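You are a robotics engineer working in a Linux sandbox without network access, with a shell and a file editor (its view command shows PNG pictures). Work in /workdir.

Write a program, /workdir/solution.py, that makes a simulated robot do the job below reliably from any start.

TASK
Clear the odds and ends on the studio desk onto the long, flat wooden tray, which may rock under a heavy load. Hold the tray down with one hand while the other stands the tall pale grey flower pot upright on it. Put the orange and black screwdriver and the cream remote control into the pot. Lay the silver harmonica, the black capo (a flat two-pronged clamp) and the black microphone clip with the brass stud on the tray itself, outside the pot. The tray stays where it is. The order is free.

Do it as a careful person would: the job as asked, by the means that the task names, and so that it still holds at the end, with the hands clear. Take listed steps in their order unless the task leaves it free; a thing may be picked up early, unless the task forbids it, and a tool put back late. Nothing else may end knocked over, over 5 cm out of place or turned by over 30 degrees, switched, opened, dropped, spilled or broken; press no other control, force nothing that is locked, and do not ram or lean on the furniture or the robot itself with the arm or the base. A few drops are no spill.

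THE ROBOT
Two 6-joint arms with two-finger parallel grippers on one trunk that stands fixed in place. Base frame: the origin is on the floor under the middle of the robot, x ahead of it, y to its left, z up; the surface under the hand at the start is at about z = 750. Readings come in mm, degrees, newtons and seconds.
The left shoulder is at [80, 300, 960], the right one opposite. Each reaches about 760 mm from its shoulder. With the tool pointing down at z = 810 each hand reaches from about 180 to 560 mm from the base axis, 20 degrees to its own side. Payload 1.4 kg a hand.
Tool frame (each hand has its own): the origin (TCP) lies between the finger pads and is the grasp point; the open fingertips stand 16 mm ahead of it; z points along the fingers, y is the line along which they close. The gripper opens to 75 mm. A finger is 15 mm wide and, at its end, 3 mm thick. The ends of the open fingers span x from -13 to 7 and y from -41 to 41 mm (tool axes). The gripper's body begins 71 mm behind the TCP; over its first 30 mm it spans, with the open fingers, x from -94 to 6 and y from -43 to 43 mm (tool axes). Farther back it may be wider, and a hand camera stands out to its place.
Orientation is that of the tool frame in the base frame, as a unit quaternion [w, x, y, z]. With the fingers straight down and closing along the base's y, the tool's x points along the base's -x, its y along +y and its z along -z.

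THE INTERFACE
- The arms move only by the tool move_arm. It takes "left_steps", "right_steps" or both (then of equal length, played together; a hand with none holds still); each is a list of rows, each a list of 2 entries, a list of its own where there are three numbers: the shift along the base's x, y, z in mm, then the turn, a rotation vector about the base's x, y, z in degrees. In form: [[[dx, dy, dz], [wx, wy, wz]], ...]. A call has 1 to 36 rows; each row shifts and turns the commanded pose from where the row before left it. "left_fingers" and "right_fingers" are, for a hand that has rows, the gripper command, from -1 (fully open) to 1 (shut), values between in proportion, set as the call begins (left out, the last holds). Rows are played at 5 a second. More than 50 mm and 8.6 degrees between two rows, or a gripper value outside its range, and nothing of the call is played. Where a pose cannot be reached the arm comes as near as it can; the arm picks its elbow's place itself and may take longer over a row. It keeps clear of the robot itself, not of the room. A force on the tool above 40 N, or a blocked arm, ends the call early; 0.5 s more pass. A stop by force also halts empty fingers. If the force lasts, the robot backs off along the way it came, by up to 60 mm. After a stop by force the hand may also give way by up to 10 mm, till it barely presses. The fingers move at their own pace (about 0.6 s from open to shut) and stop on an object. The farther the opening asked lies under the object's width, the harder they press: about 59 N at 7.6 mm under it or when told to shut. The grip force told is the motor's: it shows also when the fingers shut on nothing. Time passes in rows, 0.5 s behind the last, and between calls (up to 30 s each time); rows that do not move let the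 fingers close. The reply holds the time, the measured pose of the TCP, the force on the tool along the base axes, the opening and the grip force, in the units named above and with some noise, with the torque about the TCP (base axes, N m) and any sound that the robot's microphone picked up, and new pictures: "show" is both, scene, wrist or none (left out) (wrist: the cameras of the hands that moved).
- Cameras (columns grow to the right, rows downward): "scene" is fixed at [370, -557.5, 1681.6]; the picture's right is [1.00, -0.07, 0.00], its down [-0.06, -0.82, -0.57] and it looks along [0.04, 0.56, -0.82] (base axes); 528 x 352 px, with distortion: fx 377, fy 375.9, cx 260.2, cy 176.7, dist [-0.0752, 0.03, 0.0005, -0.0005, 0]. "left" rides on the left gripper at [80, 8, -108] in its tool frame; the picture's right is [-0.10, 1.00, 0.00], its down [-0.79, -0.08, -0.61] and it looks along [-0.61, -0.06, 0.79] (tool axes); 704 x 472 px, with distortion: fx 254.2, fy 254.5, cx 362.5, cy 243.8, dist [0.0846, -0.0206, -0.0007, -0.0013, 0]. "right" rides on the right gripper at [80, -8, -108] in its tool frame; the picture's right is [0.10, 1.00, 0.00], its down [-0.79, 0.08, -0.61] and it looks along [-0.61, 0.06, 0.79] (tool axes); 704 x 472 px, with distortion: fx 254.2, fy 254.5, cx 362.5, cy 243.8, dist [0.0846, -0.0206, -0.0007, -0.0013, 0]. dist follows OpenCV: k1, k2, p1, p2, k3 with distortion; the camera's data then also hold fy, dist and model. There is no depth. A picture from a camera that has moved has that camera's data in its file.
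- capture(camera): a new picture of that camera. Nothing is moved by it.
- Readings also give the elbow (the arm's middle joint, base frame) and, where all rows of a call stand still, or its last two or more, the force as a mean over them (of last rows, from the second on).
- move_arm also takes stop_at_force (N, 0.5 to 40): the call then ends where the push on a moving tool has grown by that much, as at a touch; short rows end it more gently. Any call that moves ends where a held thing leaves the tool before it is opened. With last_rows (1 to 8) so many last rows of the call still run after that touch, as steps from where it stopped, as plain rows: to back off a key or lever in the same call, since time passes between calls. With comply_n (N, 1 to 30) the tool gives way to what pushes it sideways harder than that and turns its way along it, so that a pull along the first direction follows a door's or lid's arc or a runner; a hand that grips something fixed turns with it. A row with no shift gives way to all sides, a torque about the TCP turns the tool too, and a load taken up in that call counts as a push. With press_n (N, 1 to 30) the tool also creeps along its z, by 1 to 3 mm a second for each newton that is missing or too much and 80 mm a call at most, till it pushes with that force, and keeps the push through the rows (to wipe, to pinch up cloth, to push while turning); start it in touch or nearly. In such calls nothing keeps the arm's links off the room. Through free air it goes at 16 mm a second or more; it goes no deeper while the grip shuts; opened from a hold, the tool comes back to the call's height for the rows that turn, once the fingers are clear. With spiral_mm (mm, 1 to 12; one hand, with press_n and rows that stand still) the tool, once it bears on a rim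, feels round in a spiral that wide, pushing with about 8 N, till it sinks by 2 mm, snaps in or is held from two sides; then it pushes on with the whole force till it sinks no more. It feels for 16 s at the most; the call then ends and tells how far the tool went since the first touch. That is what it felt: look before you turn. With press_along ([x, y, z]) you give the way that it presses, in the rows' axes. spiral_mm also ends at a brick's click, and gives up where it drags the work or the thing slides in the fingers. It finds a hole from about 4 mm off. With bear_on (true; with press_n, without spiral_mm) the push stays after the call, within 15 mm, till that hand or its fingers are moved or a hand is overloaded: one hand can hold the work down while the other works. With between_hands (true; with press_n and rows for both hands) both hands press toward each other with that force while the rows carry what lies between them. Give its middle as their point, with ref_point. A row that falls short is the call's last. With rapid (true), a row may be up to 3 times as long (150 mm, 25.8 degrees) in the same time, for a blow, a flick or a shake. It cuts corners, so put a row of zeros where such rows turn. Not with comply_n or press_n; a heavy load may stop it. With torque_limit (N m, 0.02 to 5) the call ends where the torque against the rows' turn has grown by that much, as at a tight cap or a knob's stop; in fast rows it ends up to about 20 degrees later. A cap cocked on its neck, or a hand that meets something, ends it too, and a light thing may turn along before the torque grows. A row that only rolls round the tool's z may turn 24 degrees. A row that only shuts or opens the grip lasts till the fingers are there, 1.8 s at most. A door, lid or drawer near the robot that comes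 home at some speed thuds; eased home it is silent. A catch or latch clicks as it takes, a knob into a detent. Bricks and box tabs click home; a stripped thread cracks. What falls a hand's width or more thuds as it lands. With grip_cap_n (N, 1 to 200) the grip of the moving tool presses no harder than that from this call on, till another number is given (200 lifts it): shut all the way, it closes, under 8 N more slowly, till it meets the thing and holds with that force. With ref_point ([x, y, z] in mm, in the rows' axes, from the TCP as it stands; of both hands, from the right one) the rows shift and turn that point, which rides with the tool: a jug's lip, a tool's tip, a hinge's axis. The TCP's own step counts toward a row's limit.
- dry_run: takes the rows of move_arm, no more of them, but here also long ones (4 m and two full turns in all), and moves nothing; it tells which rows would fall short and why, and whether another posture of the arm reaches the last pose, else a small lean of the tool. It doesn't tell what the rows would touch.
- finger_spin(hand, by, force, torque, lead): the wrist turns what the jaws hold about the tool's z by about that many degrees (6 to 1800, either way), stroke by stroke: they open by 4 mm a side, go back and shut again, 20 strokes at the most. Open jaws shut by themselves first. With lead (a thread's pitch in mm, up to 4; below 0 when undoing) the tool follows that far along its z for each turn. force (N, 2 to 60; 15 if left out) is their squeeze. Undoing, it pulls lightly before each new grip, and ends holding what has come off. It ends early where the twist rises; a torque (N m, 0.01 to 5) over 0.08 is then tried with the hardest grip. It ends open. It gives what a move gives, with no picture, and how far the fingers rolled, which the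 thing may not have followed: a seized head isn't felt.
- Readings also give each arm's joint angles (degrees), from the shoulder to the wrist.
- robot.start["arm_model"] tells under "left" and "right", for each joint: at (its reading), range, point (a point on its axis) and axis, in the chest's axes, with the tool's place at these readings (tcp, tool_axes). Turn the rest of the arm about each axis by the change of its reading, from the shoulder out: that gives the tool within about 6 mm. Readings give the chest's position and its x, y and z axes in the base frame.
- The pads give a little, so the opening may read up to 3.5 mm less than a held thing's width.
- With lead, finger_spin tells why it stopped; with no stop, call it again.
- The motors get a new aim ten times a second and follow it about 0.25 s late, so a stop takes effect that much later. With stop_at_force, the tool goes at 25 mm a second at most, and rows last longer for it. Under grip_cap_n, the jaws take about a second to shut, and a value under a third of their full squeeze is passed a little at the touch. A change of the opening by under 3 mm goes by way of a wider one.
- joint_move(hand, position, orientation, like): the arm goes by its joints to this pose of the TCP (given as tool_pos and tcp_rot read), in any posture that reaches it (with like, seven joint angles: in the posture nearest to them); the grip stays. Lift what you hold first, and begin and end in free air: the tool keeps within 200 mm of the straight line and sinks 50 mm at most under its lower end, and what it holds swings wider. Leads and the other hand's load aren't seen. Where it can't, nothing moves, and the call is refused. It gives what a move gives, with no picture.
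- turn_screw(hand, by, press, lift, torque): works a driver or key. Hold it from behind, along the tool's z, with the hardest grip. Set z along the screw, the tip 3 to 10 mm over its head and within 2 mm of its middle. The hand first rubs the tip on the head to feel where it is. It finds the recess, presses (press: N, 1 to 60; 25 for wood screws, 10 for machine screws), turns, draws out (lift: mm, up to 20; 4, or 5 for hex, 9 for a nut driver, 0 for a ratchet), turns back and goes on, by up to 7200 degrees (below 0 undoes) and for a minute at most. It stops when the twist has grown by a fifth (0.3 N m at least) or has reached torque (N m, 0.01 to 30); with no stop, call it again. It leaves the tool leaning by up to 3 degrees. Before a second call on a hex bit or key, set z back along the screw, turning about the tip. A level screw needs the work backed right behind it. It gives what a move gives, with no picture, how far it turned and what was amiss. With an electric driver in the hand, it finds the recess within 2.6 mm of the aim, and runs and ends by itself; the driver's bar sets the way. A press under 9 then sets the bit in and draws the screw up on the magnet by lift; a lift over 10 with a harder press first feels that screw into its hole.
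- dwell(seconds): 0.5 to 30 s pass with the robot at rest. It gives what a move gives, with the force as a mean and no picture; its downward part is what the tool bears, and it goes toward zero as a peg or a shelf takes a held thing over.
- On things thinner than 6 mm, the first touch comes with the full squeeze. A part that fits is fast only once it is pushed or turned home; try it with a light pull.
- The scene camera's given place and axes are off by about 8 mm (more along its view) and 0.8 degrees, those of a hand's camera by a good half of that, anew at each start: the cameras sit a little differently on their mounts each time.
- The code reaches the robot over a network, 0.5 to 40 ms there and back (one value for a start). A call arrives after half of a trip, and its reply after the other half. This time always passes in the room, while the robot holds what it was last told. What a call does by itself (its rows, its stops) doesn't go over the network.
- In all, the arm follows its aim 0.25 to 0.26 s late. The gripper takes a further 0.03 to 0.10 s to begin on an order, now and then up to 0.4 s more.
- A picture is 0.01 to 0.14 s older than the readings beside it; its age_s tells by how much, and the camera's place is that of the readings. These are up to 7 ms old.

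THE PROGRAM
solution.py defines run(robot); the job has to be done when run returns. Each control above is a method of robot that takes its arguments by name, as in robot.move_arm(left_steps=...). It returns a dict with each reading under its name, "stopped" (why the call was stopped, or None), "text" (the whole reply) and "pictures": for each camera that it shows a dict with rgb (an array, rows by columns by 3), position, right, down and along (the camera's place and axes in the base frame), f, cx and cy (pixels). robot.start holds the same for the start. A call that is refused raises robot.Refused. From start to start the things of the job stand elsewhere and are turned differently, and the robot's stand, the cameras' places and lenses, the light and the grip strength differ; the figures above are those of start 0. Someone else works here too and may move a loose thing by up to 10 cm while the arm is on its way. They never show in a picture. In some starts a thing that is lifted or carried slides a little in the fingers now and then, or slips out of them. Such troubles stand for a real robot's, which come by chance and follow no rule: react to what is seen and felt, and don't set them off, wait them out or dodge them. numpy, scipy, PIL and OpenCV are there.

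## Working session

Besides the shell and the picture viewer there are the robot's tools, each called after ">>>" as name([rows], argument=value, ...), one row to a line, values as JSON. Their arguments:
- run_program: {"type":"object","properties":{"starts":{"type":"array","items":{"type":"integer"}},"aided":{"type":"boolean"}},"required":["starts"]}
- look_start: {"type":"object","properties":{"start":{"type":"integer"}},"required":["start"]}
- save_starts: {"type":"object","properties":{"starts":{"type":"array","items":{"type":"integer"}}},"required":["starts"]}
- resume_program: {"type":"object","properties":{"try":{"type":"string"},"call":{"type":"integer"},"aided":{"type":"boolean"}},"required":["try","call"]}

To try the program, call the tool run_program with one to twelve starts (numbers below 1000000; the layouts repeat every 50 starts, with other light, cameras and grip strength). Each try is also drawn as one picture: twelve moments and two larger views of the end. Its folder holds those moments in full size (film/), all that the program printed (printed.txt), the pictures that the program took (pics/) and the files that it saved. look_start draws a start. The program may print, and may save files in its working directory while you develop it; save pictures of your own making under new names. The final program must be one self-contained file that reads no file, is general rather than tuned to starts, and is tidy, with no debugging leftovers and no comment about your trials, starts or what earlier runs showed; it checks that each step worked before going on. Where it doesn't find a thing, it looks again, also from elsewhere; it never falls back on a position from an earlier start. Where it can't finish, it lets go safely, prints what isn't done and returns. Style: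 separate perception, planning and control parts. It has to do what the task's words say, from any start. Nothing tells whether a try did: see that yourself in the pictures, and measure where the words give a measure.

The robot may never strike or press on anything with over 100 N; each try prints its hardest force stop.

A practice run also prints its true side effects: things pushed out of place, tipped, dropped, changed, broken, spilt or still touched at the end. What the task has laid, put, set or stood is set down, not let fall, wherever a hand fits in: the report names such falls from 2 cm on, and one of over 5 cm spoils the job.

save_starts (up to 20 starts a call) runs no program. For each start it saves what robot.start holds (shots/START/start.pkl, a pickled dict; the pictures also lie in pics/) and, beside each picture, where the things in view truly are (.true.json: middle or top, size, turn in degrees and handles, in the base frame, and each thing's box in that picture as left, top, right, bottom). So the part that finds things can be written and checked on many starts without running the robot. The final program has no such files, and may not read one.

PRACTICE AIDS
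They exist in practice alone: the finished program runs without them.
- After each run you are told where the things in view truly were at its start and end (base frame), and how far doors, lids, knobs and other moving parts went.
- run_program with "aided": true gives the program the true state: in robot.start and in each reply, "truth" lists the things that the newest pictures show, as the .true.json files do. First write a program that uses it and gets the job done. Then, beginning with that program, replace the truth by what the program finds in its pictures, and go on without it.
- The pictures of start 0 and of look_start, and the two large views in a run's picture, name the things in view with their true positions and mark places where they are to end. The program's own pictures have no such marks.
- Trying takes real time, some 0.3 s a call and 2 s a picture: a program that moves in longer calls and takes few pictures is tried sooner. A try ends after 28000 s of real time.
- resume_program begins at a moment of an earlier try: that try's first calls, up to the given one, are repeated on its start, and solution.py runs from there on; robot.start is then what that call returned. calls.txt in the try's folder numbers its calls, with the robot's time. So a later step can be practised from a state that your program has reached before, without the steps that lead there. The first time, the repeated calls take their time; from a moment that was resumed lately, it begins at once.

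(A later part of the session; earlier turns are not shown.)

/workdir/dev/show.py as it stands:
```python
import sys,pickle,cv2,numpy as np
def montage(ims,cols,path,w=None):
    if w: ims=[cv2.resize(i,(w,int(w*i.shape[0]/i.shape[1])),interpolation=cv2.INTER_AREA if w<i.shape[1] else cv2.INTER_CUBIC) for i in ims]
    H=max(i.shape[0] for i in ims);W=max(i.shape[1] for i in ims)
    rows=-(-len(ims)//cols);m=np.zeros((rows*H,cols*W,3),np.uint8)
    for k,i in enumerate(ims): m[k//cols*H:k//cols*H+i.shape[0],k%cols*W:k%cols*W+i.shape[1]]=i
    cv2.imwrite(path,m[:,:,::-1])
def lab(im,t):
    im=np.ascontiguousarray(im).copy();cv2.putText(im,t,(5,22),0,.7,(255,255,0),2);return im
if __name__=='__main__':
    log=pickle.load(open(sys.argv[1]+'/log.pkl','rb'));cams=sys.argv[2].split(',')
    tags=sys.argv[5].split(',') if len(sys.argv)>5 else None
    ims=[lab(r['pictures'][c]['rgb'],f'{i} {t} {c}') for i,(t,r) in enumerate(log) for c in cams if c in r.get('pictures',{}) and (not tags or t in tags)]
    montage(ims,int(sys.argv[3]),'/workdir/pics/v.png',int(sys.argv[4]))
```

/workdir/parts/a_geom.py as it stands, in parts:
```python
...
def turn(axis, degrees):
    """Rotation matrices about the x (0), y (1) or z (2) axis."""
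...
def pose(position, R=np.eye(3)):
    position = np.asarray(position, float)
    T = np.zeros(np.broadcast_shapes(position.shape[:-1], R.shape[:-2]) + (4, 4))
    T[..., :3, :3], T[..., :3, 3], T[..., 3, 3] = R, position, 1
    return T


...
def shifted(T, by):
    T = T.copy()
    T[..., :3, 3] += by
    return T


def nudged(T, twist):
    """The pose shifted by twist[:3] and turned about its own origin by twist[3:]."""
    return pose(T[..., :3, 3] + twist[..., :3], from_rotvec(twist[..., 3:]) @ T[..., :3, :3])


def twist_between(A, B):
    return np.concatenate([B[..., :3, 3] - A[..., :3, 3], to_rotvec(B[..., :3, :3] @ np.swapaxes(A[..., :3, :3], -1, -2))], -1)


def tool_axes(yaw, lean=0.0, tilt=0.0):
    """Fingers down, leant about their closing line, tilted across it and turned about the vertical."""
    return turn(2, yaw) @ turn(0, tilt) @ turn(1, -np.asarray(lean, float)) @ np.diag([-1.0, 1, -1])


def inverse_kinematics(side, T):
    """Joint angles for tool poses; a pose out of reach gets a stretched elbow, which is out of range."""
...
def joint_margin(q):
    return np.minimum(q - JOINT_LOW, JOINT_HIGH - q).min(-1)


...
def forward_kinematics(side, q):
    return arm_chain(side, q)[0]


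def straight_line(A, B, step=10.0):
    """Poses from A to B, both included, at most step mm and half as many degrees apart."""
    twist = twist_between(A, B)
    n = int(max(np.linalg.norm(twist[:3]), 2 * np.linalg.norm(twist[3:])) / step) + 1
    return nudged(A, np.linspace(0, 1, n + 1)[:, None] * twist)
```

```bash
cd /workdir/parts
cat > x_ctrl0.py <<'EOF'

PLAY = np.array([0.22, 0.6, 0.4, 0.27, 0.27, 0.25])
import pickle
np.set_printoptions(precision=1, suppress=True, linewidth=170)
LOG=[]
class Arm:
    def __init__(s, robot, side, err=np.zeros(6)):
        s.robot, s.side, s.lag, s.err = robot, side, np.zeros(6), np.array(err,float)
        s.read(robot.start)
    def read(s, r):
        w,x,y,z = r[s.side+'_tcp_rot']
        s.reading = pose(r[s.side+'_tool_pos'], Rotation.from_quat([x,y,z,w]).as_matrix())
        s.q = inverse_kinematics(s.side, s.reading); s.width=r[s.side+'_width']; s.force=np.array(r[s.side+'_ft_force'])
        s.T = nudged(s.reading, s.err); s.last=r
    def joints(s, T):
        return inverse_kinematics(s.side, nudged(T, -s.err))
    def follow(s, path, step=35, tag='', fingers=None, **kw):
        path=np.vstack([s.q,path]); assert joint_margin(path[1:]).min()>-3,(tag,path[np.argmin(joint_margin(path))])
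        dense=np.vstack([np.linspace(a,b,int(abs(b-a).max())+2)[1:] for a,b in zip(path,path[1:])]);dense=np.vstack([s.q,dense])
        T=forward_kinematics(s.side,dense);tw=twist_between(T[:-1],T[1:])
        cost=np.r_[0,np.cumsum(np.maximum(np.linalg.norm(tw[:,:3],axis=1)/step,np.linalg.norm(tw[:,3:],axis=1)/min(6.5,step/3))+1e-9)]
        at=np.linspace(0,cost[-1],int(cost[-1])+2);Q=np.stack([np.interp(at,cost,c) for c in dense.T],1)
        lags=[s.lag]
        for d in np.diff(Q,axis=0): lags.append(np.clip(lags[-1]+8*d,-PLAY,PLAY))
        C=forward_kinematics(s.side,Q+lags);rows=[[t[:3].tolist(),t[3:].tolist()] for t in twist_between(C[:-1],C[1:])]+[[[0,0,0],[0,0,0]]]
        if fingers is not None: kw[s.side+'_fingers']=fingers
        for i in range(0,len(rows),36):
            r=s.robot.move_arm(**{s.side+'_steps':rows[i:i+36]},**kw)
            if r['stopped']: break
        s.read(r);LOG.append((tag,r))
        s.lag=np.clip(Q[-1]+lags[-1]-s.q,-PLAY,PLAY)
        print(tag,s.side[0],r['time_s'],'e',twist_between(forward_kinematics(s.side,Q[-1]),s.reading),'dq',((s.q-Q[-1])*10).round().astype(int),'F',s.force,'w',s.width,r['stopped'] or '')
        return r
    def go(s,*Ts,**kw): return s.follow(s.joints(np.array(Ts)),**kw)
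    def line(s,T,**kw): return s.follow(s.joints(straight_line(s.T,T)[1:]),**kw)
    def grip(s,v,tag='',**kw):
        r=s.robot.move_arm(**{s.side+'_steps':[[[0,0,0],[0,0,0]]]*5,s.side+'_fingers':v},**kw);s.read(r);LOG.append((tag,r))
        print(tag,'grip',s.width,r[s.side+'_grasp_force'],s.force,r['stopped'] or '',[l for l in r['text'].split('\n') if 'sound' in l.lower()]);return r
def things(r): return {t['name']:t for t in r['truth']}
def save(): pickle.dump(LOG,open('log.pkl','wb'))
EOF
cat > x_exp1.py <<'EOF'
def run(robot):
    LOG.append(('start',robot.start))
    try: job(robot)
    finally: save()
def tell(r,*names):
    t=things(r)
    for n in names:
        if n in t: print('   ',n,t[n]['centre'],t[n]['yaw'],t[n]['tilt'],t[n]['foot_top_z'])
def job(robot):
    L=Arm(robot,'left',[-4,4,6,2.5,2.8,1.5]);R=Arm(robot,'right',[-4,0,7,1.7,-1,.6])
    th=things(robot.start);pot=np.array(th['flower pot']['centre']);tray=np.array(th['keyboard tray']['centre'])
    az=np.degrees(np.arctan2(pot[1]+300,pot[0]-60))-7
    G=pose(np.r_[pot[:2],915]+turn(2,az)@[0,-69,0],tool_axes(az,42))
    R.go(shifted(R.T,[0,0,110]),shifted(G,[0,0,70]),fingers=-.3,tag='over',show='both')
    R.line(G,step=15,tag='down',show='both');R.line(G,tag='settle')
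    tell(R.grip(1,tag='shut',show='both'),'flower pot')
    H=pose([tray[0]+10,tray[1]+170,777],tool_axes(0,0))
    L.go(shifted(H,[0,0,40]),fingers=1,tag='hold0');L.line(shifted(H,[0,0,3]),step=10,tag='hold1')
    L.line(shifted(H,[0,0,-4]),step=10,tag='hold2')
    r=robot.move_arm(left_steps=[[[0,0,0],[0,0,0]]]*5,press_n=8,press_along=[0,0,-1],bear_on=True,show='both');L.read(r);LOG.append(('press',r));print(r['text']);tell(r,'keyboard tray')
    tell(R.line(shifted(G,[0,0,45]),step=12,tag='lift',show='both'),'flower pot')
    spot=np.array([tray[0]+11,tray[1]-110]);az=np.degrees(np.arctan2(spot[1]+300,spot[0]-60))-9
    P=pose(np.r_[spot,926]+turn(2,az)@[0,-69,0],tool_axes(az,42))
    tell(R.line(shifted(P,[0,0,30]),step=20,tag='carry',show='both'),'flower pot')
    for dz in(10,5,0,-5,-10): tell(R.line(shifted(P,[0,0,dz]),step=8,tag='set%d'%dz,show='scene'),'flower pot','keyboard tray')
    tell(R.grip(-.2,tag='open',show='both'),'flower pot','keyboard tray')
    r=R.line(shifted(P,[0,0,70]),step=20,tag='up');print(r['text'])
    tell(L.line(shifted(H,[0,0,80]),tag='unhold',show='both'),'flower pot','keyboard tray')
    # screwdriver
    sd=th['cross screwdriver'];h=np.array(sd['handles'][0]);c=np.array(sd['centre']);u=(h-c)/np.linalg.norm(h-c)
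    at=h+u*20;at[2]=768
    S=pose(at,tool_axes(-90,25,5));print(L.joints(S))
    L.go(shifted(S,[0,0,70]),fingers=-.5,tag='s0',show='both');L.line(S,step=12,tag='s1');L.line(S,tag='s2')
    tell(L.grip(1,tag='s3',show='both'),'cross screwdriver')
    tell(L.line(shifted(S,[-60,0,120]),tag='s4',show='both'),'cross screwdriver')
    # remote
    rm=th['remote control'];c=np.array(rm['centre']);yaw=rm['yaw']+90;u=turn(2,yaw)[:,0]
    at=c-u*42;at[2]=764
    M=pose(at,tool_axes(yaw,33));print(R.joints(M))
    R.go(shifted(M,[0,0,200]),shifted(M,[0,0,70]),fingers=-.5,tag='m0',show='both');R.line(M,step=12,tag='m1');R.line(M,tag='m2')
    tell(R.grip(1,tag='m3',show='both'),'remote control')
    tell(R.line(shifted(M,[0,0,120]),tag='m4',show='both'),'remote control')
EOF
cat a_geom.py x_ctrl0.py x_exp1.py > ../solution.py
cd /workdir; cat > /tmp/t.py <<'EOF'
import sys;sys.path[:0]=['parts','dev']
from a_geom import *
np.set_printoptions(precision=1,suppress=True,linewidth=170)
for ln,ti in((25,0),(25,5),(25,10),(25,-10),(30,15),(-25,0),(-25,10)):
  print(ln,ti,inverse_kinematics('left',pose([580,176,768],tool_axes(-90,ln,ti))))
print(inverse_kinematics('right',pose([382,-437,764],tool_axes(96,33,0))))
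print(inverse_kinematics('right',pose([374,-353,764],tool_axes(-84,33,0))))
EOF
python /tmp/t.py
```

```text
25 0 [ 10.2  72.4  37.9  65.   65.4 -78.8]
25 5 [ 10.5  64.2  54.5  51.5  66.4 -78.6]
25 10 [ 10.8  58.7  66.3  40.4  67.3 -78.5]
25 -10 [  9.7  84.9  13.8  86.7  63.7 -79.4]
30 15 [  9.4  54.3  76.9  28.9  62.8 -79.8]
-25 0 [ 24.2  88.7  13.8  88.4 112.7 -63.6]
-25 10 [ 25.2  88.7  13.8  79.9 116.7 -62. ]
[ -30.2   44.3   96.6   60.    63.9 -131.1]
[  0.1  27.4 126.4  22.4 122.8  82.9]
```

```bash
cd /workdir; cat > /tmp/t.py <<'EOF'
import sys;sys.path[:0]=['parts','dev']
from a_geom import *
np.set_printoptions(precision=1,suppress=True,linewidth=170)
for ln,ti in((0,-10),(-10,-8),(-10,-12),(-15,-8),(-20,-8)):
  print(ln,ti,inverse_kinematics('left',pose([580,176,768],tool_axes(90,ln,ti))))
print(inverse_kinematics('right',pose([382,-437,764],tool_axes(-84,-30,0))))
for ln in (50,60,70): print(inverse_kinematics('left',pose([450,-100,945],tool_axes(-46,ln,0))),inverse_kinematics('right',pose([460,-120,915],tool_axes(24,ln,0))))
EOF
python /tmp/t.py
cd parts; python - <<'EOF'
s=open('x_exp1.py').read()
s=s.replace("tool_axes(-90,25,5)","tool_axes(90,-12,-9)").replace("yaw=rm['yaw']+90;u=turn(2,yaw)[:,0]","yaw=rm['yaw']-90;u=-turn(2,yaw)[:,0]").replace("tool_axes(yaw,33)","tool_axes(yaw,-30)")
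open('x_exp1.py','w').write(s)
EOF
cat a_geom.py x_ctrl0.py x_exp1.py > ../solution.py
```

```text
0 -10 [ 9.3 59.9 64.2 46.  91.6 99.1]
-10 -8 [ 5.9 62.  62.2 46.8 80.9 96. ]
-10 -12 [ 6.1 58.3 70.2 38.5 81.3 96. ]
-15 -8 [ 4.4 62.6 62.7 45.5 75.7 94.5]
-20 -8 [ 3.  63.6 62.7 44.7 70.4 93.1]
[-37.6  57.9  81.1  62.7  68.8  42.3]
[45.7 31.1 84.8 14.1 89.7 -0.2] [ 24.3   8.7 122.9  -1.6  90.2   0.2]
[45.6 26.6 98.8 -5.4 89.7 -0.2] [ 24.3   6.4 133.7 -20.   90.3   0.2]
[ 45.6  25.1 109.8 -24.9  89.7  -0.1] [ 24.3   7.5 142.8 -40.3  90.3   0.1]
```

>>> run_program(starts=[5], aided=true)

```text
start 5: the program crashed; ended at 37 s after 23 calls; force stops 0; side effects: driver is still touched; picture: runs/007_start5/film.png
truly, at the start (base frame, mm): capo middle [574.0, -48.0, 756.0], turned -90.0 degrees; keyboard tray middle [450.0, -10.0, 757.0], turned -90.0 degrees; flower pot middle [620.0, -170.0, 843.0], turned -90.0 degrees; cross screwdriver middle [580.0, 100.0, 765.0], turned -90.0 degrees; remote control middle [378.0, -395.0, 755.0], turned 6.0 degrees; harmonica middle [385.0, 269.0, 760.0], turned -90.0 degrees; microphone clip middle [500.0, 252.0, 765.0], turned -90.0 degrees; fifth c mini keyboard key middle [431.0, 320.0, 767.0], turned to -0.0 degrees (shut 0.0, open 3.0); fourth b mini keyboard key middle [429.0, 338.0, 767.0], turned to -0.0 degrees (shut 0.0, open 3.0); stop key middle [471.0, -323.0, 779.0], slid to -0.0 (shut 0.0, open 3.0); fourth a sharp mini keyboard key middle [448.0, 347.0, 773.0], turned to -0.0 degrees (shut 0.0, open 3.0); fourth a mini keyboard key middle [426.0, 357.0, 767.0], turned to -0.0 degrees (shut 0.0, open 3.0); play key middle [471.0, -351.0, 779.0], slid to -0.0 (shut 0.0, open 3.0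); fourth g sharp mini keyboard key middle [449.0, 365.0, 773.0], turned to -0.0 degrees (shut 0.0, open 3.0); fourth g mini keyboard key middle [426.0, 375.0, 767.0], turned to -0.0 degrees (shut 0.0, open 3.0); fourth f sharp mini keyboard key middle [450.0, 383.0, 773.0], turned to -0.0 degrees (shut 0.0, open 3.0)
truly, at the end (base frame, mm): capo middle [574.0, -48.0, 756.0], turned -90.0 degrees; keyboard tray middle [450.0, -10.0, 757.0], turned -90.0 degrees; flower pot middle [465.0, -131.0, 851.0], turned -78.0 degrees; cross screwdriver middle [532.0, 106.0, 835.0], turned -87.0 degrees; remote control middle [378.0, -395.0, 755.0], turned 6.0 degrees; harmonica middle [385.0, 269.0, 760.0], turned -90.0 degrees; microphone clip middle [500.0, 252.0, 765.0], turned -90.0 degrees; mini keyboard lead middle [590.0, 301.0, 753.0]; monitor controller mute key middle [550.0, 340.0, 773.0], slid to -0.0 (shut 0.0, open 3.0); monitor controller cube key middle [590.0, 340.0, 773.0], slid to -0.0 (shut 0.0, open 3.0); fifth c mini keyboard key middle [431.0, 320.0, 767.0], turned to -0.0 degrees (shut 0.0, open 3.0); fourth a sharp mini keyboard key middle [448.0, 347.0, 773.0], turned to -0.0 degrees (shut 0.0, open 3.0); tablet middle [680.0, 45.0, 809.0], turned -90.0 degrees; tablet stand middle [661.0, 45.0, 784.0], turned -90.0 degrees; fourth g sharp mini keyboard key middle [449.0, 365.0, 773.0], turned to -0.0 degrees (shut 0.0, open 3.0); fourth a mini keyboard key middle [426.0, 357.0, 767.0], turned to -0.0 degrees (shut 0.0, open 3.0)
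truly, parts that move: fifth c mini keyboard key turns from 0 (shut) to 3 (open) degrees: -0 at the start, -0 to -0 on the way, -0 at the end; fourth b mini keyboard key turns from 0 (shut) to 3 (open) degrees: -0 at the start, -0 to -0 on the way, -0 at the end; stop key slides from 0 (shut) to 3 (open) mm: -0 at the start, -0 to -0 on the way, -0 at the end; fourth a sharp mini keyboard key turns from 0 (shut) to 3 (open) degrees: -0 at the start, -0 to -0 on the way, -0 at the end; fourth a mini keyboard key turns from 0 (shut) to 3 (open) degrees: -0 at the start, -0 to -0 on the way, -0 at the end; play key slides from 0 (shut) to 3 (open) mm: -0 at the start, -0 to -0 on the way, -0 at the end; fourth g sharp mini keyboard key turns from 0 (shut) to 3 (open) degrees: -0 at the start, -0 to -0 on the way, -0 at the end; fourth g mini keyboard key turns from 0 (shut) to 3 (open) degrees: -0 at the start, -0 to -0 on the way, -0 at the end
.5
left_joint angles: [17.4, 52.3, 0.0, 76.8, 47.4, 88.4, 15.9]
left_elbow: [278.4, 228.7, 1120.8]
right_tool_pos: [486.4, -182.3, 997.7]
right_tcp_rot: [0.359, -0.119, 0.925, 0.043]
right_ft_force: [-0.2, -1.3, -2.7]
right_wrist_torque: [0.05, -0.07, 0.04]
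right_width: 45.2
right_grasp_force: 0.1
right_joint angles: [15.8, 8.9, 0.0, 98.5, 30.2, 91.1, 0.7]
right_elbow: [118.8, -281.4, 1223.0]
right joints allow a turn about the tool's z of: [120.0, -120.0]
chest position: [-0.3, -0.2, 959.9]
chest axes: [[1.0, 0.0, 0.0002], [0.0, 1.0, 0.0], [-0.0002, 0.0, 1.0]]
unhold l 27.2 e [  1.2   1.4 -23.6  -0.    0.2   0.2] dq [ -3  18  24 -40  -1   0] F [-0.6  0.1 -1.2] w 0.0 
    flower pot [465.0, -131.0, 851.0] -78.0 0 [758.0, 943.0]
    keyboard tray [450.0, -10.0, 757.0] -90.0 0 [750.0, 764.0]
[ 5.  61.3 67.4 38.6 76.3 94. ]
s0 l 30.8 e [ 0.7  1.4  1.5  0.1 -0.3 -0.1] dq [-1 -2  0  0  1 -3] F [-7.8 -0.9 -0.1] w 56.3 
s1 l 32.8 e [ 0.4 -1.1 14.7 -1.2 -0.1  0.1] dq [ -2 -15  -2  15 -12   1] F [1.2 1.5 7. ] w 56.3 
s2 l 33.7 e [ 0.4 -1.  12.9 -1.1  0.  -0. ] dq [ -2 -12  -4  15 -12   0] F [-1.7  2.2 11.4] w 56.4 
s3 grip 32.9 50.3 [-9.1  2.4 10.8]  []
    cross screwdriver [580.0, 99.0, 766.0] -88.0 1 [749.0, 782.0]
s4 l 37.0 e [  2.4   3.8 -30.3   2.5  -0.8   0.9] dq [  4  17  37 -61  28   8] F [ 9.  -0.9 -1.8] w 32.9 
    cross screwdriver [532.0, 106.0, 835.0] -87.0 4 [812.0, 857.0]
[-36.7  58.5  80.8  61.4  70.1  44.5]
Traceback (most recent call last):
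  File "solution.py", line 161, in run
    try: job(robot)
         ~~~^^^^^^^
  File "solution.py", line 198, in job
    R.go(shifted(M,[0,0,200]),shifted(M,[0,0,70]),fingers=-.5,tag='m0',show='both');R.line(M,step=12,tag='m1');R.line(M,tag='m2')
    ~~~~^^^^^^^^^^^^^^^^^^^^^^^^^^^^^^^^^^^^^^^^^^^^^^^^^^^^^^^^^^^^^^^^^^^^^^^^^^^
  File "solution.py", line 152, in go
    def go(s,*Ts,**kw): return s.follow(s.joints(np.array(Ts)),**kw)
                               ~~~~~~~~^^^^^^^^^^^^^^^^^^^^^^^^^^^^^
  File "solution.py", line 136, in follow
    path=np.vstack([s.q,path]); assert joint_margin(path[1:]).min()>-3,(tag,path[np.argmin(joint_margin(path))])
                                       ^^^^^^^^^^^^^^^^^^^^^^^^^^^^^^^
AssertionError: ('m0', array([-36.7,  42.5,  62.1,  96.2,  70.1,  44.5]))
```

```bash
cd /workdir; grep -v "^left_\|^right_\|^chest\|joints allow" runs/007_start5/printed.txt | head -70; python dev/show.py runs/007_start5 right,scene 4 490 down,shut,lift,carry,set0,set-10,open,unhold
```

```text
over r 3.0 e [ 1.2 -0.2  1.6  0.1 -0.1 -0.1] dq [ 0  4 -9  5  0  0] F [5.8 1.  2.7] w 49.2 
down r 4.8 e [ 0.8  1.4 -1.6 -0.2  0.  -0. ] dq [ 2  3 -2 -1  3  1] F [ 2.2 -0.7  1.8] w 49.2 
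settle r 5.7 e [-1.5 -0.4 -3.1 -0.2  0.5  0.1] dq [ 0  1  2  1  0 -2] F [ 2.9  0.1 -0.8] w 49.2 
shut grip 9.1 49.8 [2.9 0.1 0.4]  []
    flower pot [618.0, -170.0, 844.0] -87.0 1 [749.0, 938.0]
hold0 l 9.6 e [ 0.3 -1.6  2.3 -0.1 -0.4  0. ] dq [ 2 -5  2 -2  0  2] F [-2.6  1.6  1.2] w 0.0 
hold1 l 11.1 e [ 1.2  0.6 -0.2 -0.1 -0.2  0.1] dq [-2  0  0 -2 -1  0] F [ 1.7 -0.9  3. ] w 0.0 
hold2 l 12.0 e [ 0.6 -0.6  6.2 -0.  -0.2 -0.1] dq [ 1 -7 -3  8  0  0] F [-4.3  1.8  4.8] w 0.0 
time_s: 13.6
    keyboard tray [450.0, -10.0, 757.0] -90.0 0 [750.0, 764.0]
lift r 15.1 e [-18.5 -11.6 -33.2  -4.1   6.4  -0.2] dq [  0  18  16  34  28 -18] F [-2.9 -0.2 -6. ] w 9.0 
    flower pot [593.0, -194.0, 850.0] -87.0 9 [743.0, 957.0]
carry r 17.5 e [-4.5 -5.7 -9.8 -1.7  2.2  0.2] dq [ -3  10  -1  16   5 -10] F [ 5.4  0.8 -6. ] w 9.0 
    flower pot [454.0, -138.0, 872.0] -78.0 5 [772.0, 972.0]
set10 r 18.7 e [-1.9 -2.1 -1.6 -0.5  0.3 -0.2] dq [ 0 -1  4  2  5 -1] F [ 1.  -0.3 -4.1] w 9.0 
    flower pot [459.0, -133.0, 861.0] -78.0 4 [763.0, 959.0]
    keyboard tray [450.0, -10.0, 757.0] -90.0 0 [750.0, 764.0]
set5 r 19.6 e [-2.6 -0.3 -0.5 -0.   0.3 -0. ] dq [ 0 -3  3  3  0  1] F [ 1.  -1.3 -5. ] w 9.0 
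    flower pot [458.0, -130.0, 858.0] -78.0 3 [761.0, 955.0]
    keyboard tray [450.0, -10.0, 757.0] -90.0 0 [750.0, 764.0]
set0 r 20.6 e [-0.4 -1.2 -0.1  0.2  0.1 -0.1] dq [-2 -1  1  0 -2  0] F [-3.7 -0.3 -4.4] w 9.0 
    flower pot [460.0, -129.0, 853.0] -78.0 3 [756.0, 951.0]
    keyboard tray [450.0, -10.0, 757.0] -90.0 0 [750.0, 764.0]
set-5 r 21.5 e [ 0.5  2.1  4.4  0.6 -0.5  0.3] dq [ 0 -5 -1  0 -5  1] F [ 0.8 -0.3 -1.3] w 9.0 
    flower pot [462.0, -127.0, 853.0] -78.0 3 [756.0, 951.0]
    keyboard tray [450.0, -10.0, 757.0] -90.0 0 [750.0, 764.0]
set-10 r 22.6 e [ 0.9  0.6  8.2  0.9 -0.5  0.2] dq [-3 -9 -5  6 -8  1] F [ 1.  -1.8  3.7] w 9.0 
    flower pot [462.0, -128.0, 853.0] -78.0 3 [756.0, 950.0]
    keyboard tray [450.0, -10.0, 757.0] -90.0 0 [750.0, 764.0]
open grip 45.2 0.0 [ 1.   0.2 -0.1]  []
    flower pot [465.0, -130.0, 851.0] -78.0 0 [758.0, 943.0]
    keyboard tray [450.0, -10.0, 757.0] -90.0 0 [750.0, 764.0]
up r 25.9 e [ 3.3  4.3  8.7  1.5 -1.5 -0. ] dq [ 1 -6 -5 -8 -7  8] F [-0.2 -1.3 -2.7] w 45.2 
time_s: 25.9
unhold l 27.2 e [  1.2   1.4 -23.6  -0.    0.2   0.2] dq [ -3  18  24 -40  -1   0] F [-0.6  0.1 -1.2] w 0.0 
    flower pot [465.0, -131.0, 851.0] -78.0 0 [758.0, 943.0]
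    keyboard tray [450.0, -10.0, 757.0] -90.0 0 [750.0, 764.0]
[ 5.  61.3 67.4 38.6 76.3 94. ]
s0 l 30.8 e [ 0.7  1.4  1.5  0.1 -0.3 -0.1] dq [-1 -2  0  0  1 -3] F [-7.8 -0.9 -0.1] w 56.3 
s1 l 32.8 e [ 0.4 -1.1 14.7 -1.2 -0.1  0.1] dq [ -2 -15  -2  15 -12   1] F [1.2 1.5 7. ] w 56.3 
s2 l 33.7 e [ 0.4 -1.  12.9 -1.1  0.  -0. ] dq [ -2 -12  -4  15 -12   0] F [-1.7  2.2 11.4] w 56.4 
s3 grip 32.9 50.3 [-9.1  2.4 10.8]  []
    cross screwdriver [580.0, 99.0, 766.0] -88.0 1 [749.0, 782.0]
s4 l 37.0 e [  2.4   3.8 -30.3   2.5  -0.8   0.9] dq [  4  17  37 -61  28   8] F [ 9.  -0.9 -1.8] w 32.9 
    cross screwdriver [532.0, 106.0, 835.0] -87.0 4 [812.0, 857.0]
[-36.7  58.5  80.8  61.4  70.1  44.5]
Traceback (most recent call last):
  File "solution.py", line 161, in run
    try: job(robot)
         ~~~^^^^^^^
  File "solution.py", line 198, in job
    R.go(shifted(M,[0,0,200]),shifted(M,[0,0,70]),fingers=-.5,tag='m0',show='both');R.line(M,step=12,tag='m1');R.line(M,tag='m2')
    ~~~~^^^^^^^^^^^^^^^^^^^^^^^^^^^^^^^^^^^^^^^^^^^^^^^^^^^^^^^^^^^^^^^^^^^^^^^^^^^
  File "solution.py", line 152, in go
    def go(s,*Ts,**kw): return s.follow(s.joints(np.array(Ts)),**kw)
                               ~~~~~~~~^^^^^^^^^^^^^^^^^^^^^^^^^^^^^
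  File "solution.py", line 136, in follow
    path=np.vstack([s.q,path]); assert joint_margin(path[1:]).min()>-3,(tag,path[np.argmin(joint_margin(path))])
                                       ^^^^^^^^^^^^^^^^^^^^^^^^^^^^^^^
AssertionError: ('m0', array([-36.7,  42.5,  62.1,  96.2,  70.1,  44.5]))
```

View /workdir/pics/v.png

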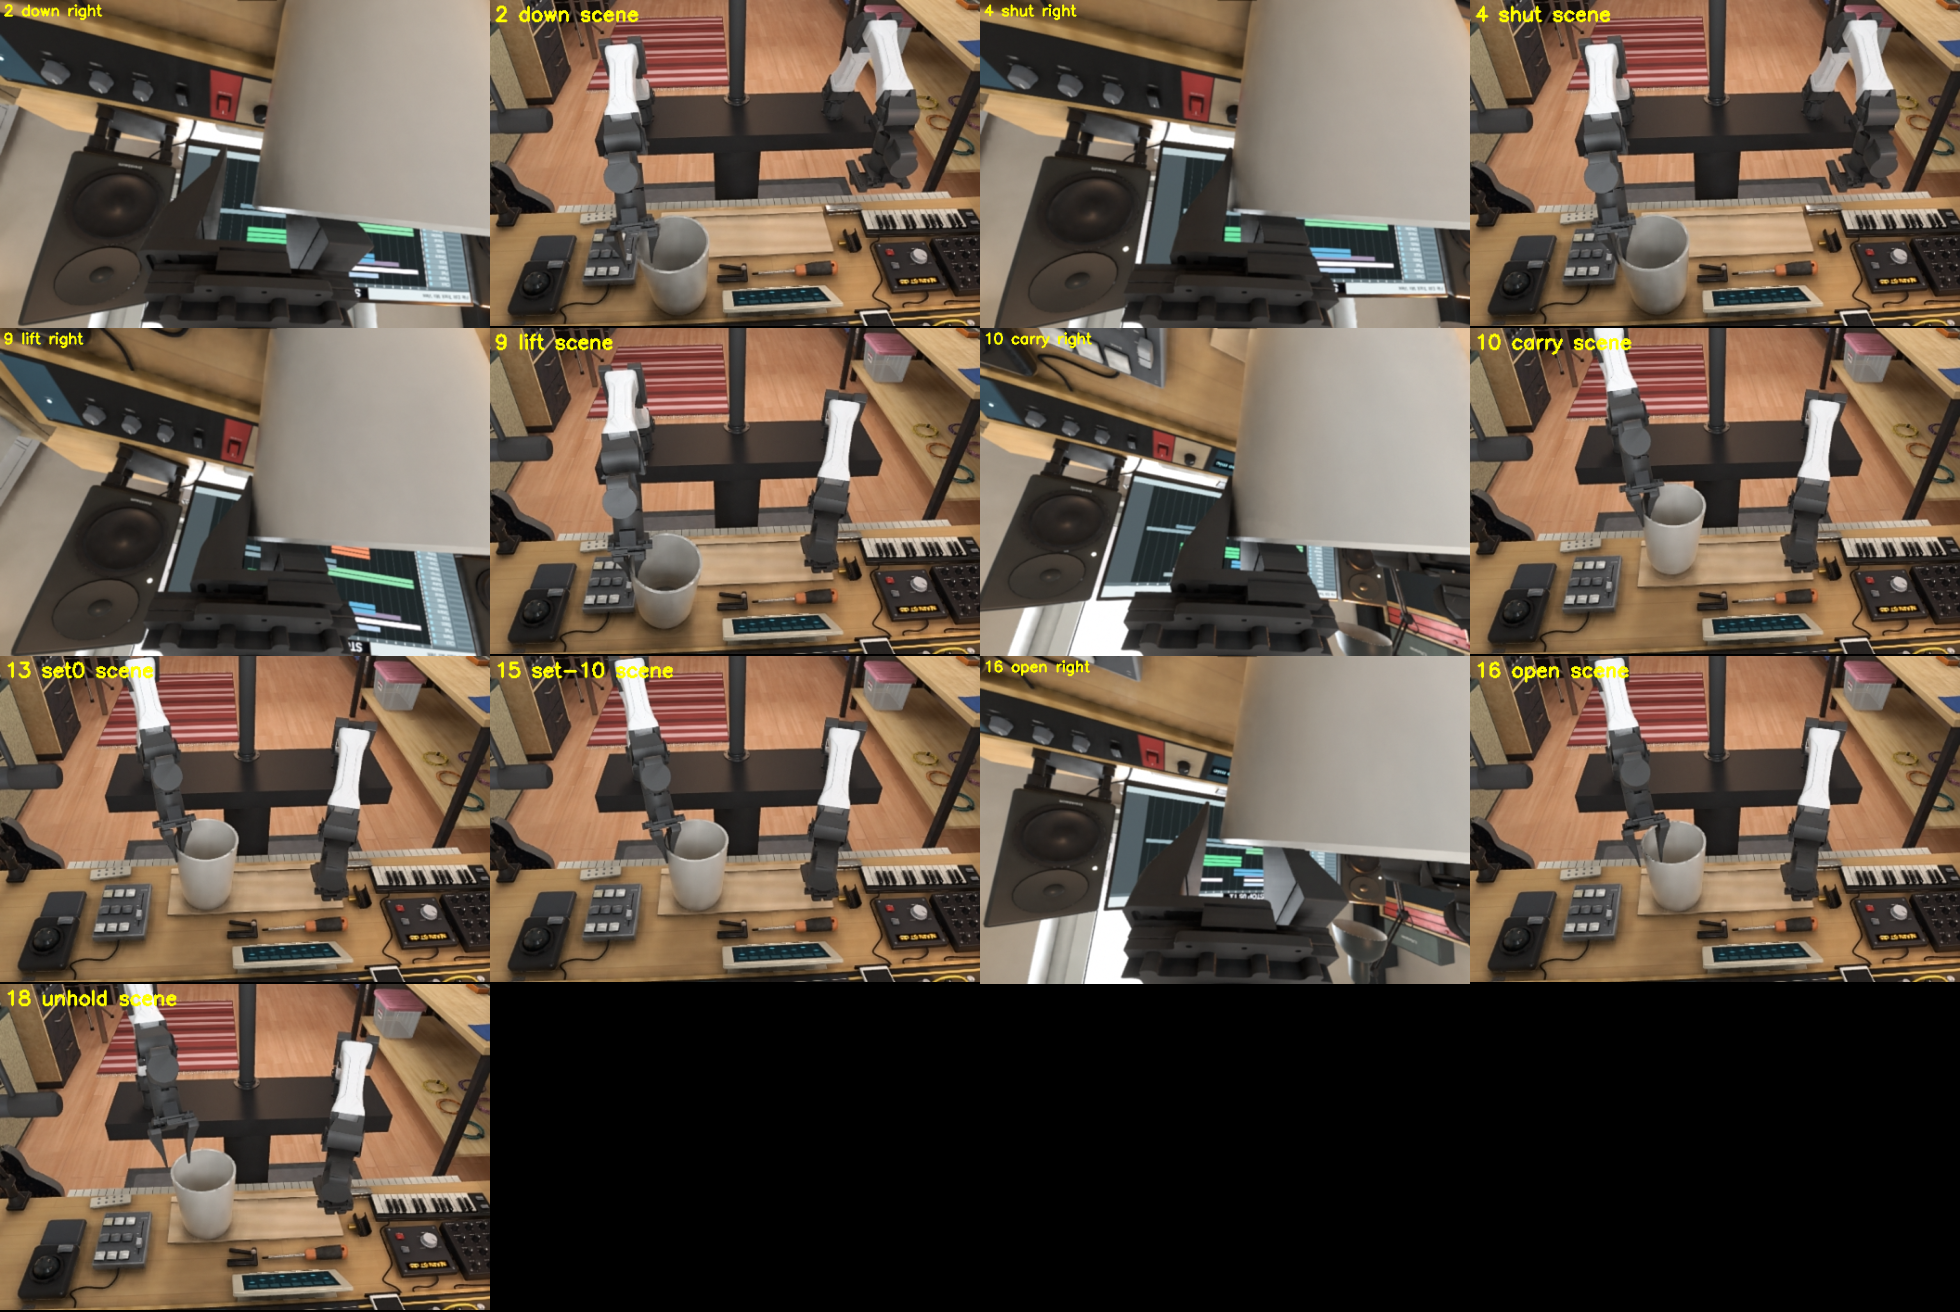

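```bash
cd /workdir/parts; tail -5 ../runs/007_start5/calls.txt | cut -c1-200
cat > x_exp2.py <<'EOF'
def run(robot):
    LOG.append(('start',robot.start))
    try: job(robot)
    finally: save()
def tell(r,*names):
    t=things(r)
    for n in names:
        if n in t: print('   ',n,t[n]['centre'],t[n]['yaw'],t[n]['tilt'],t[n]['foot_top_z'])
def job(robot):
    L=Arm(robot,'left',[-4,4,0,2.5,2.8,1.5]);R=Arm(robot,'right',[-4,0,2,1.7,-1,.6])
    pot=np.array([465,-130,767.])
    at=np.array([382,-437,764]);M=pose(at,tool_axes(-84,-30))
    R.go(pose([400,-400,950],tool_axes(-30,10)),shifted(M,[0,0,60]),fingers=-.5,tag='m0',show='both');R.line(M,step=12,tag='m1')
    tell(R.grip(1,tag='m3',show='both'),'remote control')
    tell(R.line(shifted(M,[0,0,60]),tag='m4',show='both'),'remote control')
    tip=tool_axes(90,-12,-9).T@[0,-178,-3]
    Rr=tool_axes(-46,60);P=pose(pot+turn(2,-46)@[45,0,0]-Rr@tip,Rr);print(P[:3,3])
    L.go(pose([480,140,1000],tool_axes(30,10)),pose([450,80,1100],tool_axes(-30,50)),shifted(P,[0,0,200]),tag='s5',show='both')
    tell(L.line(shifted(P,[0,0,190]),tag='s6',show='both'),'cross screwdriver')
    tell(L.line(shifted(P,[0,0,65]),tag='s7',show='both'),'cross screwdriver')
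    tell(L.grip(-.6,tag='s8',show='both'),'cross screwdriver')
    L.go(shifted(P,[0,0,130]),pose([400,250,1050],tool_axes(0,20)),tag='s9')
    tip=tool_axes(-84,-30).T@(turn(2,6)@[0,97,-9])
    Rr=tool_axes(24,57);P=pose(pot+turn(2,24)@[20,0,0]-Rr@tip,Rr);print(P[:3,3])
    R.go(pose([380,-400,950],tool_axes(-40,0)),pose([400,-280,1080],tool_axes(10,50)),shifted(P,[0,0,200]),tag='m5',show='both')
    tell(R.line(shifted(P,[0,0,70]),tag='m6',show='both'),'remote control')
    tell(R.line(shifted(P,[0,0,42]),tag='m7',show='both'),'remote control')
    tell(R.grip(0,tag='m8',show='both'),'remote control')
    R.line(shifted(P,[0,0,130]),tag='m9')
    tell(R.go(pose([480,-130,1030],tool_axes(20,0)),tag='m10',show='both',fingers=-1),'remote control','cross screwdriver','flower pot')
EOF
cat a_geom.py x_ctrl0.py x_exp2.py > ../solution.py
```

```text
19 30.8 s move_arm
20 32.8 s move_arm
21 33.7 s move_arm
22 35.4 s move_arm
23 37.0 s move_arm
```

>>> resume_program(try="runs/007_start5", call=23, aided=true)

```text
start 5: the program crashed; ended at 45 s after 4 calls; force stops 0; side effects: boom arm was changed; driver is still touched; boom arm is still touched; picture: runs/008_start5/film.png
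truly, at the start (base frame, mm): capo middle [574.0, -48.0, 756.0], turned -90.0 degrees; keyboard tray middle [450.0, -10.0, 757.0], turned -90.0 degrees; flower pot middle [620.0, -170.0, 843.0], turned -90.0 degrees; cross screwdriver middle [580.0, 100.0, 765.0], turned -90.0 degrees; remote control middle [378.0, -395.0, 755.0], turned 6.0 degrees; harmonica middle [385.0, 269.0, 760.0], turned -90.0 degrees; microphone clip middle [500.0, 252.0, 765.0], turned -90.0 degrees; fifth c mini keyboard key middle [431.0, 320.0, 767.0], turned to -0.0 degrees (shut 0.0, open 3.0); fourth b mini keyboard key middle [429.0, 338.0, 767.0], turned to -0.0 degrees (shut 0.0, open 3.0); stop key middle [471.0, -323.0, 779.0], slid to -0.0 (shut 0.0, open 3.0); fourth a sharp mini keyboard key middle [448.0, 347.0, 773.0], turned to -0.0 degrees (shut 0.0, open 3.0); fourth a mini keyboard key middle [426.0, 357.0, 767.0], turned to -0.0 degrees (shut 0.0, open 3.0); play key middle [471.0, -351.0, 779.0], slid to -0.0 (shut 0.0, open 3.0); fourth g sharp mini keyboard key middle [449.0, 365.0, 773.0], turned to -0.0 degrees (shut 0.0, open 3.0); fourth g mini keyboard key middle [426.0, 375.0, 767.0], turned to -0.0 degrees (shut 0.0, open 3.0); fourth f sharp mini keyboard key middle [450.0, 383.0, 773.0], turned to -0.0 degrees (shut 0.0, open 3.0)
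truly, at the end (base frame, mm): capo middle [574.0, -48.0, 756.0], turned -90.0 degrees; keyboard tray middle [450.0, -10.0, 757.0], turned -90.0 degrees; flower pot middle [465.0, -131.0, 851.0], turned -78.0 degrees; cross screwdriver middle [531.0, 109.0, 832.0], turned -87.0 degrees; remote control middle [378.0, -395.0, 755.0], turned 6.0 degrees; harmonica middle [385.0, 269.0, 760.0], turned -90.0 degrees; microphone clip middle [500.0, 252.0, 765.0], turned -90.0 degrees; play key middle [471.0, -351.0, 779.0], slid to -0.0 (shut 0.0, open 3.0); stop key middle [471.0, -323.0, 779.0], slid to -0.0 (shut 0.0, open 3.0); record key middle [471.0, -379.0, 779.0], slid to -0.0 (shut 0.0, open 3.0); mini keyboard lead middle [590.0, 301.0, 753.0]; monitor controller mute key middle [550.0, 340.0, 773.0], slid to -0.0 (shut 0.0, open 3.0); monitor controller cube key middle [590.0, 340.0, 773.0], slid to -0.0 (shut 0.0, open 3.0); fifth c mini keyboard key middle [431.0, 320.0, 767.0], turned to -0.0 degrees (shut 0.0, open 3.0); arm key middle [522.0, -351.0, 779.0], slid to -0.0 (shut 0.0, open 3.0); solo key middle [522.0, -323.0, 779.0], slid to -0.0 (shut 0.0, open 3.0)
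truly, parts that move: fifth c mini keyboard key turns from 0 (shut) to 3 (open) degrees: -0 at the start, -0 to -0 on the way, -0 at the end; fourth b mini keyboard key turns from 0 (shut) to 3 (open) degrees: -0 at the start, -0 to -0 on the way, -0 at the end; stop key slides from 0 (shut) to 3 (open) mm: -0 at the start, -0 to -0 on the way, -0 at the end; fourth a sharp mini keyboard key turns from 0 (shut) to 3 (open) degrees: -0 at the start, -0 to -0 on the way, -0 at the end; fourth a mini keyboard key turns from 0 (shut) to 3 (open) degrees: -0 at the start, -0 to -0 on the way, -0 at the end; play key slides from 0 (shut) to 3 (open) mm: -0 at the start, -0 to -0 on the way, -0 at the end; fourth g sharp mini keyboard key turns from 0 (shut) to 3 (open) degrees: -0 at the start, -0 to -0 on the way, -0 at the end; fourth g mini keyboard key turns from 0 (shut) to 3 (open) degrees: -0 at the start, -0 to -0 on the way, -0 at the end
m0 r 40.5 e [ -6.3  80.3  86.6 -12.5  -8.5  36.9] dq [ 189 -187   45   49  119 -158] F [1.7 1.9 0.5] w 56.1 stopped in row 15 (right hand): the arm was blocked (hand on something outside); the commanded pose is now the measured one
m1 r 42.1 e [  2.1  85.  139.9 -12.2  -8.5  33.1] dq [ 191 -250   32  119  105 -121] F [1.7 1.7 0.8] w 56.1 stopped in row 6 (right hand): the arm was blocked (hand on something outside); the commanded pose is now the measured one
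m3 grip 0.0 38.8 [ 2.7 -0.1  1.2]  []
    remote control [378.0, -395.0, 755.0] 6.0 0 [750.0, 761.0]
m4 r 45.5 e [ 3.6 96.2 86.5 -8.7 -5.7 27.5] dq [ 189 -164   26   67   73  -70] F [1.8 3.1 1. ] w 0.0 stopped in row 5 (right hand): the arm was blocked (hand on something outside); the commanded pose is now the measured one
    remote control [378.0, -395.0, 755.0] 6.0 0 [750.0, 761.0]
[ 532.2 -200.2  937.2]
Traceback (most recent call last):
  File "solution.py", line 161, in run
    try: job(robot)
         ~~~^^^^^^^
  File "solution.py", line 176, in job
    L.go(pose([480,140,1000],tool_axes(30,10)),pose([450,80,1100],tool_axes(-30,50)),shifted(P,[0,0,200]),tag='s5',show='both')
    ~~~~^^^^^^^^^^^^^^^^^^^^^^^^^^^^^^^^^^^^^^^^^^^^^^^^^^^^^^^^^^^^^^^^^^^^^^^^^^^^^^^^^^^^^^^^^^^^^^^^^^^^^^^^^^^^^^^^^^^^^^^
  File "solution.py", line 152, in go
    def go(s,*Ts,**kw): return s.follow(s.joints(np.array(Ts)),**kw)
                               ~~~~~~~~^^^^^^^^^^^^^^^^^^^^^^^^^^^^^
  File "solution.py", line 136, in follow
    path=np.vstack([s.q,path]); assert joint_margin(path[1:]).min()>-3,(tag,path[np.argmin(joint_margin(path))])
                                       ^^^^^^^^^^^^^^^^^^^^^^^^^^^^^^^
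AssertionError: ('s5', array([46.5, 55.9, 13.8, 46.6, 89.3, -0.7]))
```

```bash
cd /workdir; python dev/show.py runs/008_start5 right,scene 2 900 m0,m3; python - <<'EOF'
import json,glob,pickle
names={}
for s in range(50):
    for c in('scene','left','right'):
        for t in json.load(open(f'/workdir/shots/{s}/pics/000_{c}.true.json'))['things']: names.setdefault(t['name'],[]).append((s,t))
for r in glob.glob('/workdir/runs/*/log.pkl'):
    for tag,x in pickle.load(open(r,'rb')):
        for t in x.get('truth',[]): names.setdefault(t['name'],[]).append((r[14:24],t))
for n,v in names.items():
    if 'key' not in n.split()[-1]: print(n,len(v),v[0][0],{k:x for k,x in v[0][1].items() if k in('centre','size','yaw','tilt','foot_top_z')})
EOF
```

```text
capo 300 0 {'centre': [524.0, -48.0, 756.0], 'size': [73.0, 52.0, 12.0], 'yaw': -90.0, 'tilt': 0, 'foot_top_z': [750.0, 762.0]}
keyboard tray 300 0 {'centre': [400.0, -10.0, 757.0], 'size': [440.0, 150.0, 14.0], 'yaw': -90.0, 'tilt': 0, 'foot_top_z': [750.0, 764.0]}
flower pot 300 0 {'centre': [570.0, -170.0, 843.0], 'size': [148.0, 144.0, 185.0], 'yaw': -90.0, 'tilt': 0, 'foot_top_z': [750.0, 935.0]}
cross screwdriver 300 0 {'centre': [530.0, 100.0, 765.0], 'size': [204.0, 34.0, 31.0], 'yaw': -90.0, 'tilt': 0, 'foot_top_z': [750.0, 781.0]}
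remote control 300 0 {'centre': [351.0, -301.0, 755.0], 'size': [34.0, 110.0, 11.0], 'yaw': -3.0, 'tilt': 0, 'foot_top_z': [750.0, 761.0]}
harmonica 300 0 {'centre': [335.0, 269.0, 760.0], 'size': [102.0, 28.0, 21.0], 'yaw': -90.0, 'tilt': 0, 'foot_top_z': [750.0, 771.0]}
microphone clip 300 0 {'centre': [528.0, 252.0, 765.0], 'size': [52.0, 55.0, 30.0], 'yaw': -96.0, 'tilt': 0, 'foot_top_z': [750.0, 780.0]}
transport controller 13 2 {'centre': [465.0, -285.0, 763.0], 'size': [122.0, 160.0, 26.0], 'yaw': -90.0, 'tilt': 0, 'foot_top_z': [750.0, 776.0]}
transport controller master fader 20 41 {'centre': [493.0, -241.0, 784.0]}
mini keyboard lead 51 005_start9 {'centre': [540.0, 301.0, 753.0]}
monitor controller 5 005_start9 {'centre': [535.0, 380.0, 760.0], 'size': [135.0, 140.0, 20.0], 'yaw': -90.0, 'tilt': 0, 'foot_top_z': [750.0, 770.0]}
monitor controller volume knob 1 005_start9 {'centre': [517.0, 408.0, 777.0]}
tablet 9 005_start9 {'centre': [630.0, 45.0, 809.0], 'size': [238.0, 135.0, 9.0], 'yaw': -90.0, 'tilt': 42, 'foot_top_z': [760.0, 857.0]}
tablet stand 12 005_start9 {'centre': [611.0, 45.0, 784.0], 'size': [220.0, 76.0, 68.0], 'yaw': -90.0, 'tilt': 0, 'foot_top_z': [750.0, 818.0]}
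mobile phone 5 005_start9 {'centre': [706.0, 250.0, 785.0], 'size': [62.0, 110.0, 8.0], 'yaw': -90.0, 'tilt': 14, 'foot_top_z': [768.0, 803.0]}
stage piano tray 9 005_start9 {'centre': [429.0, 50.0, 649.0]}
desk preamp gain knob 2 007_start5 {'centre': [760.0, -215.0, 792.0]}
desk preamp phantom switch 2 007_start5 {'centre': [761.0, -275.0, 788.0]}
monitor controller lead 4 007_start5 {'centre': [676.0, 362.0, 755.0]}
```

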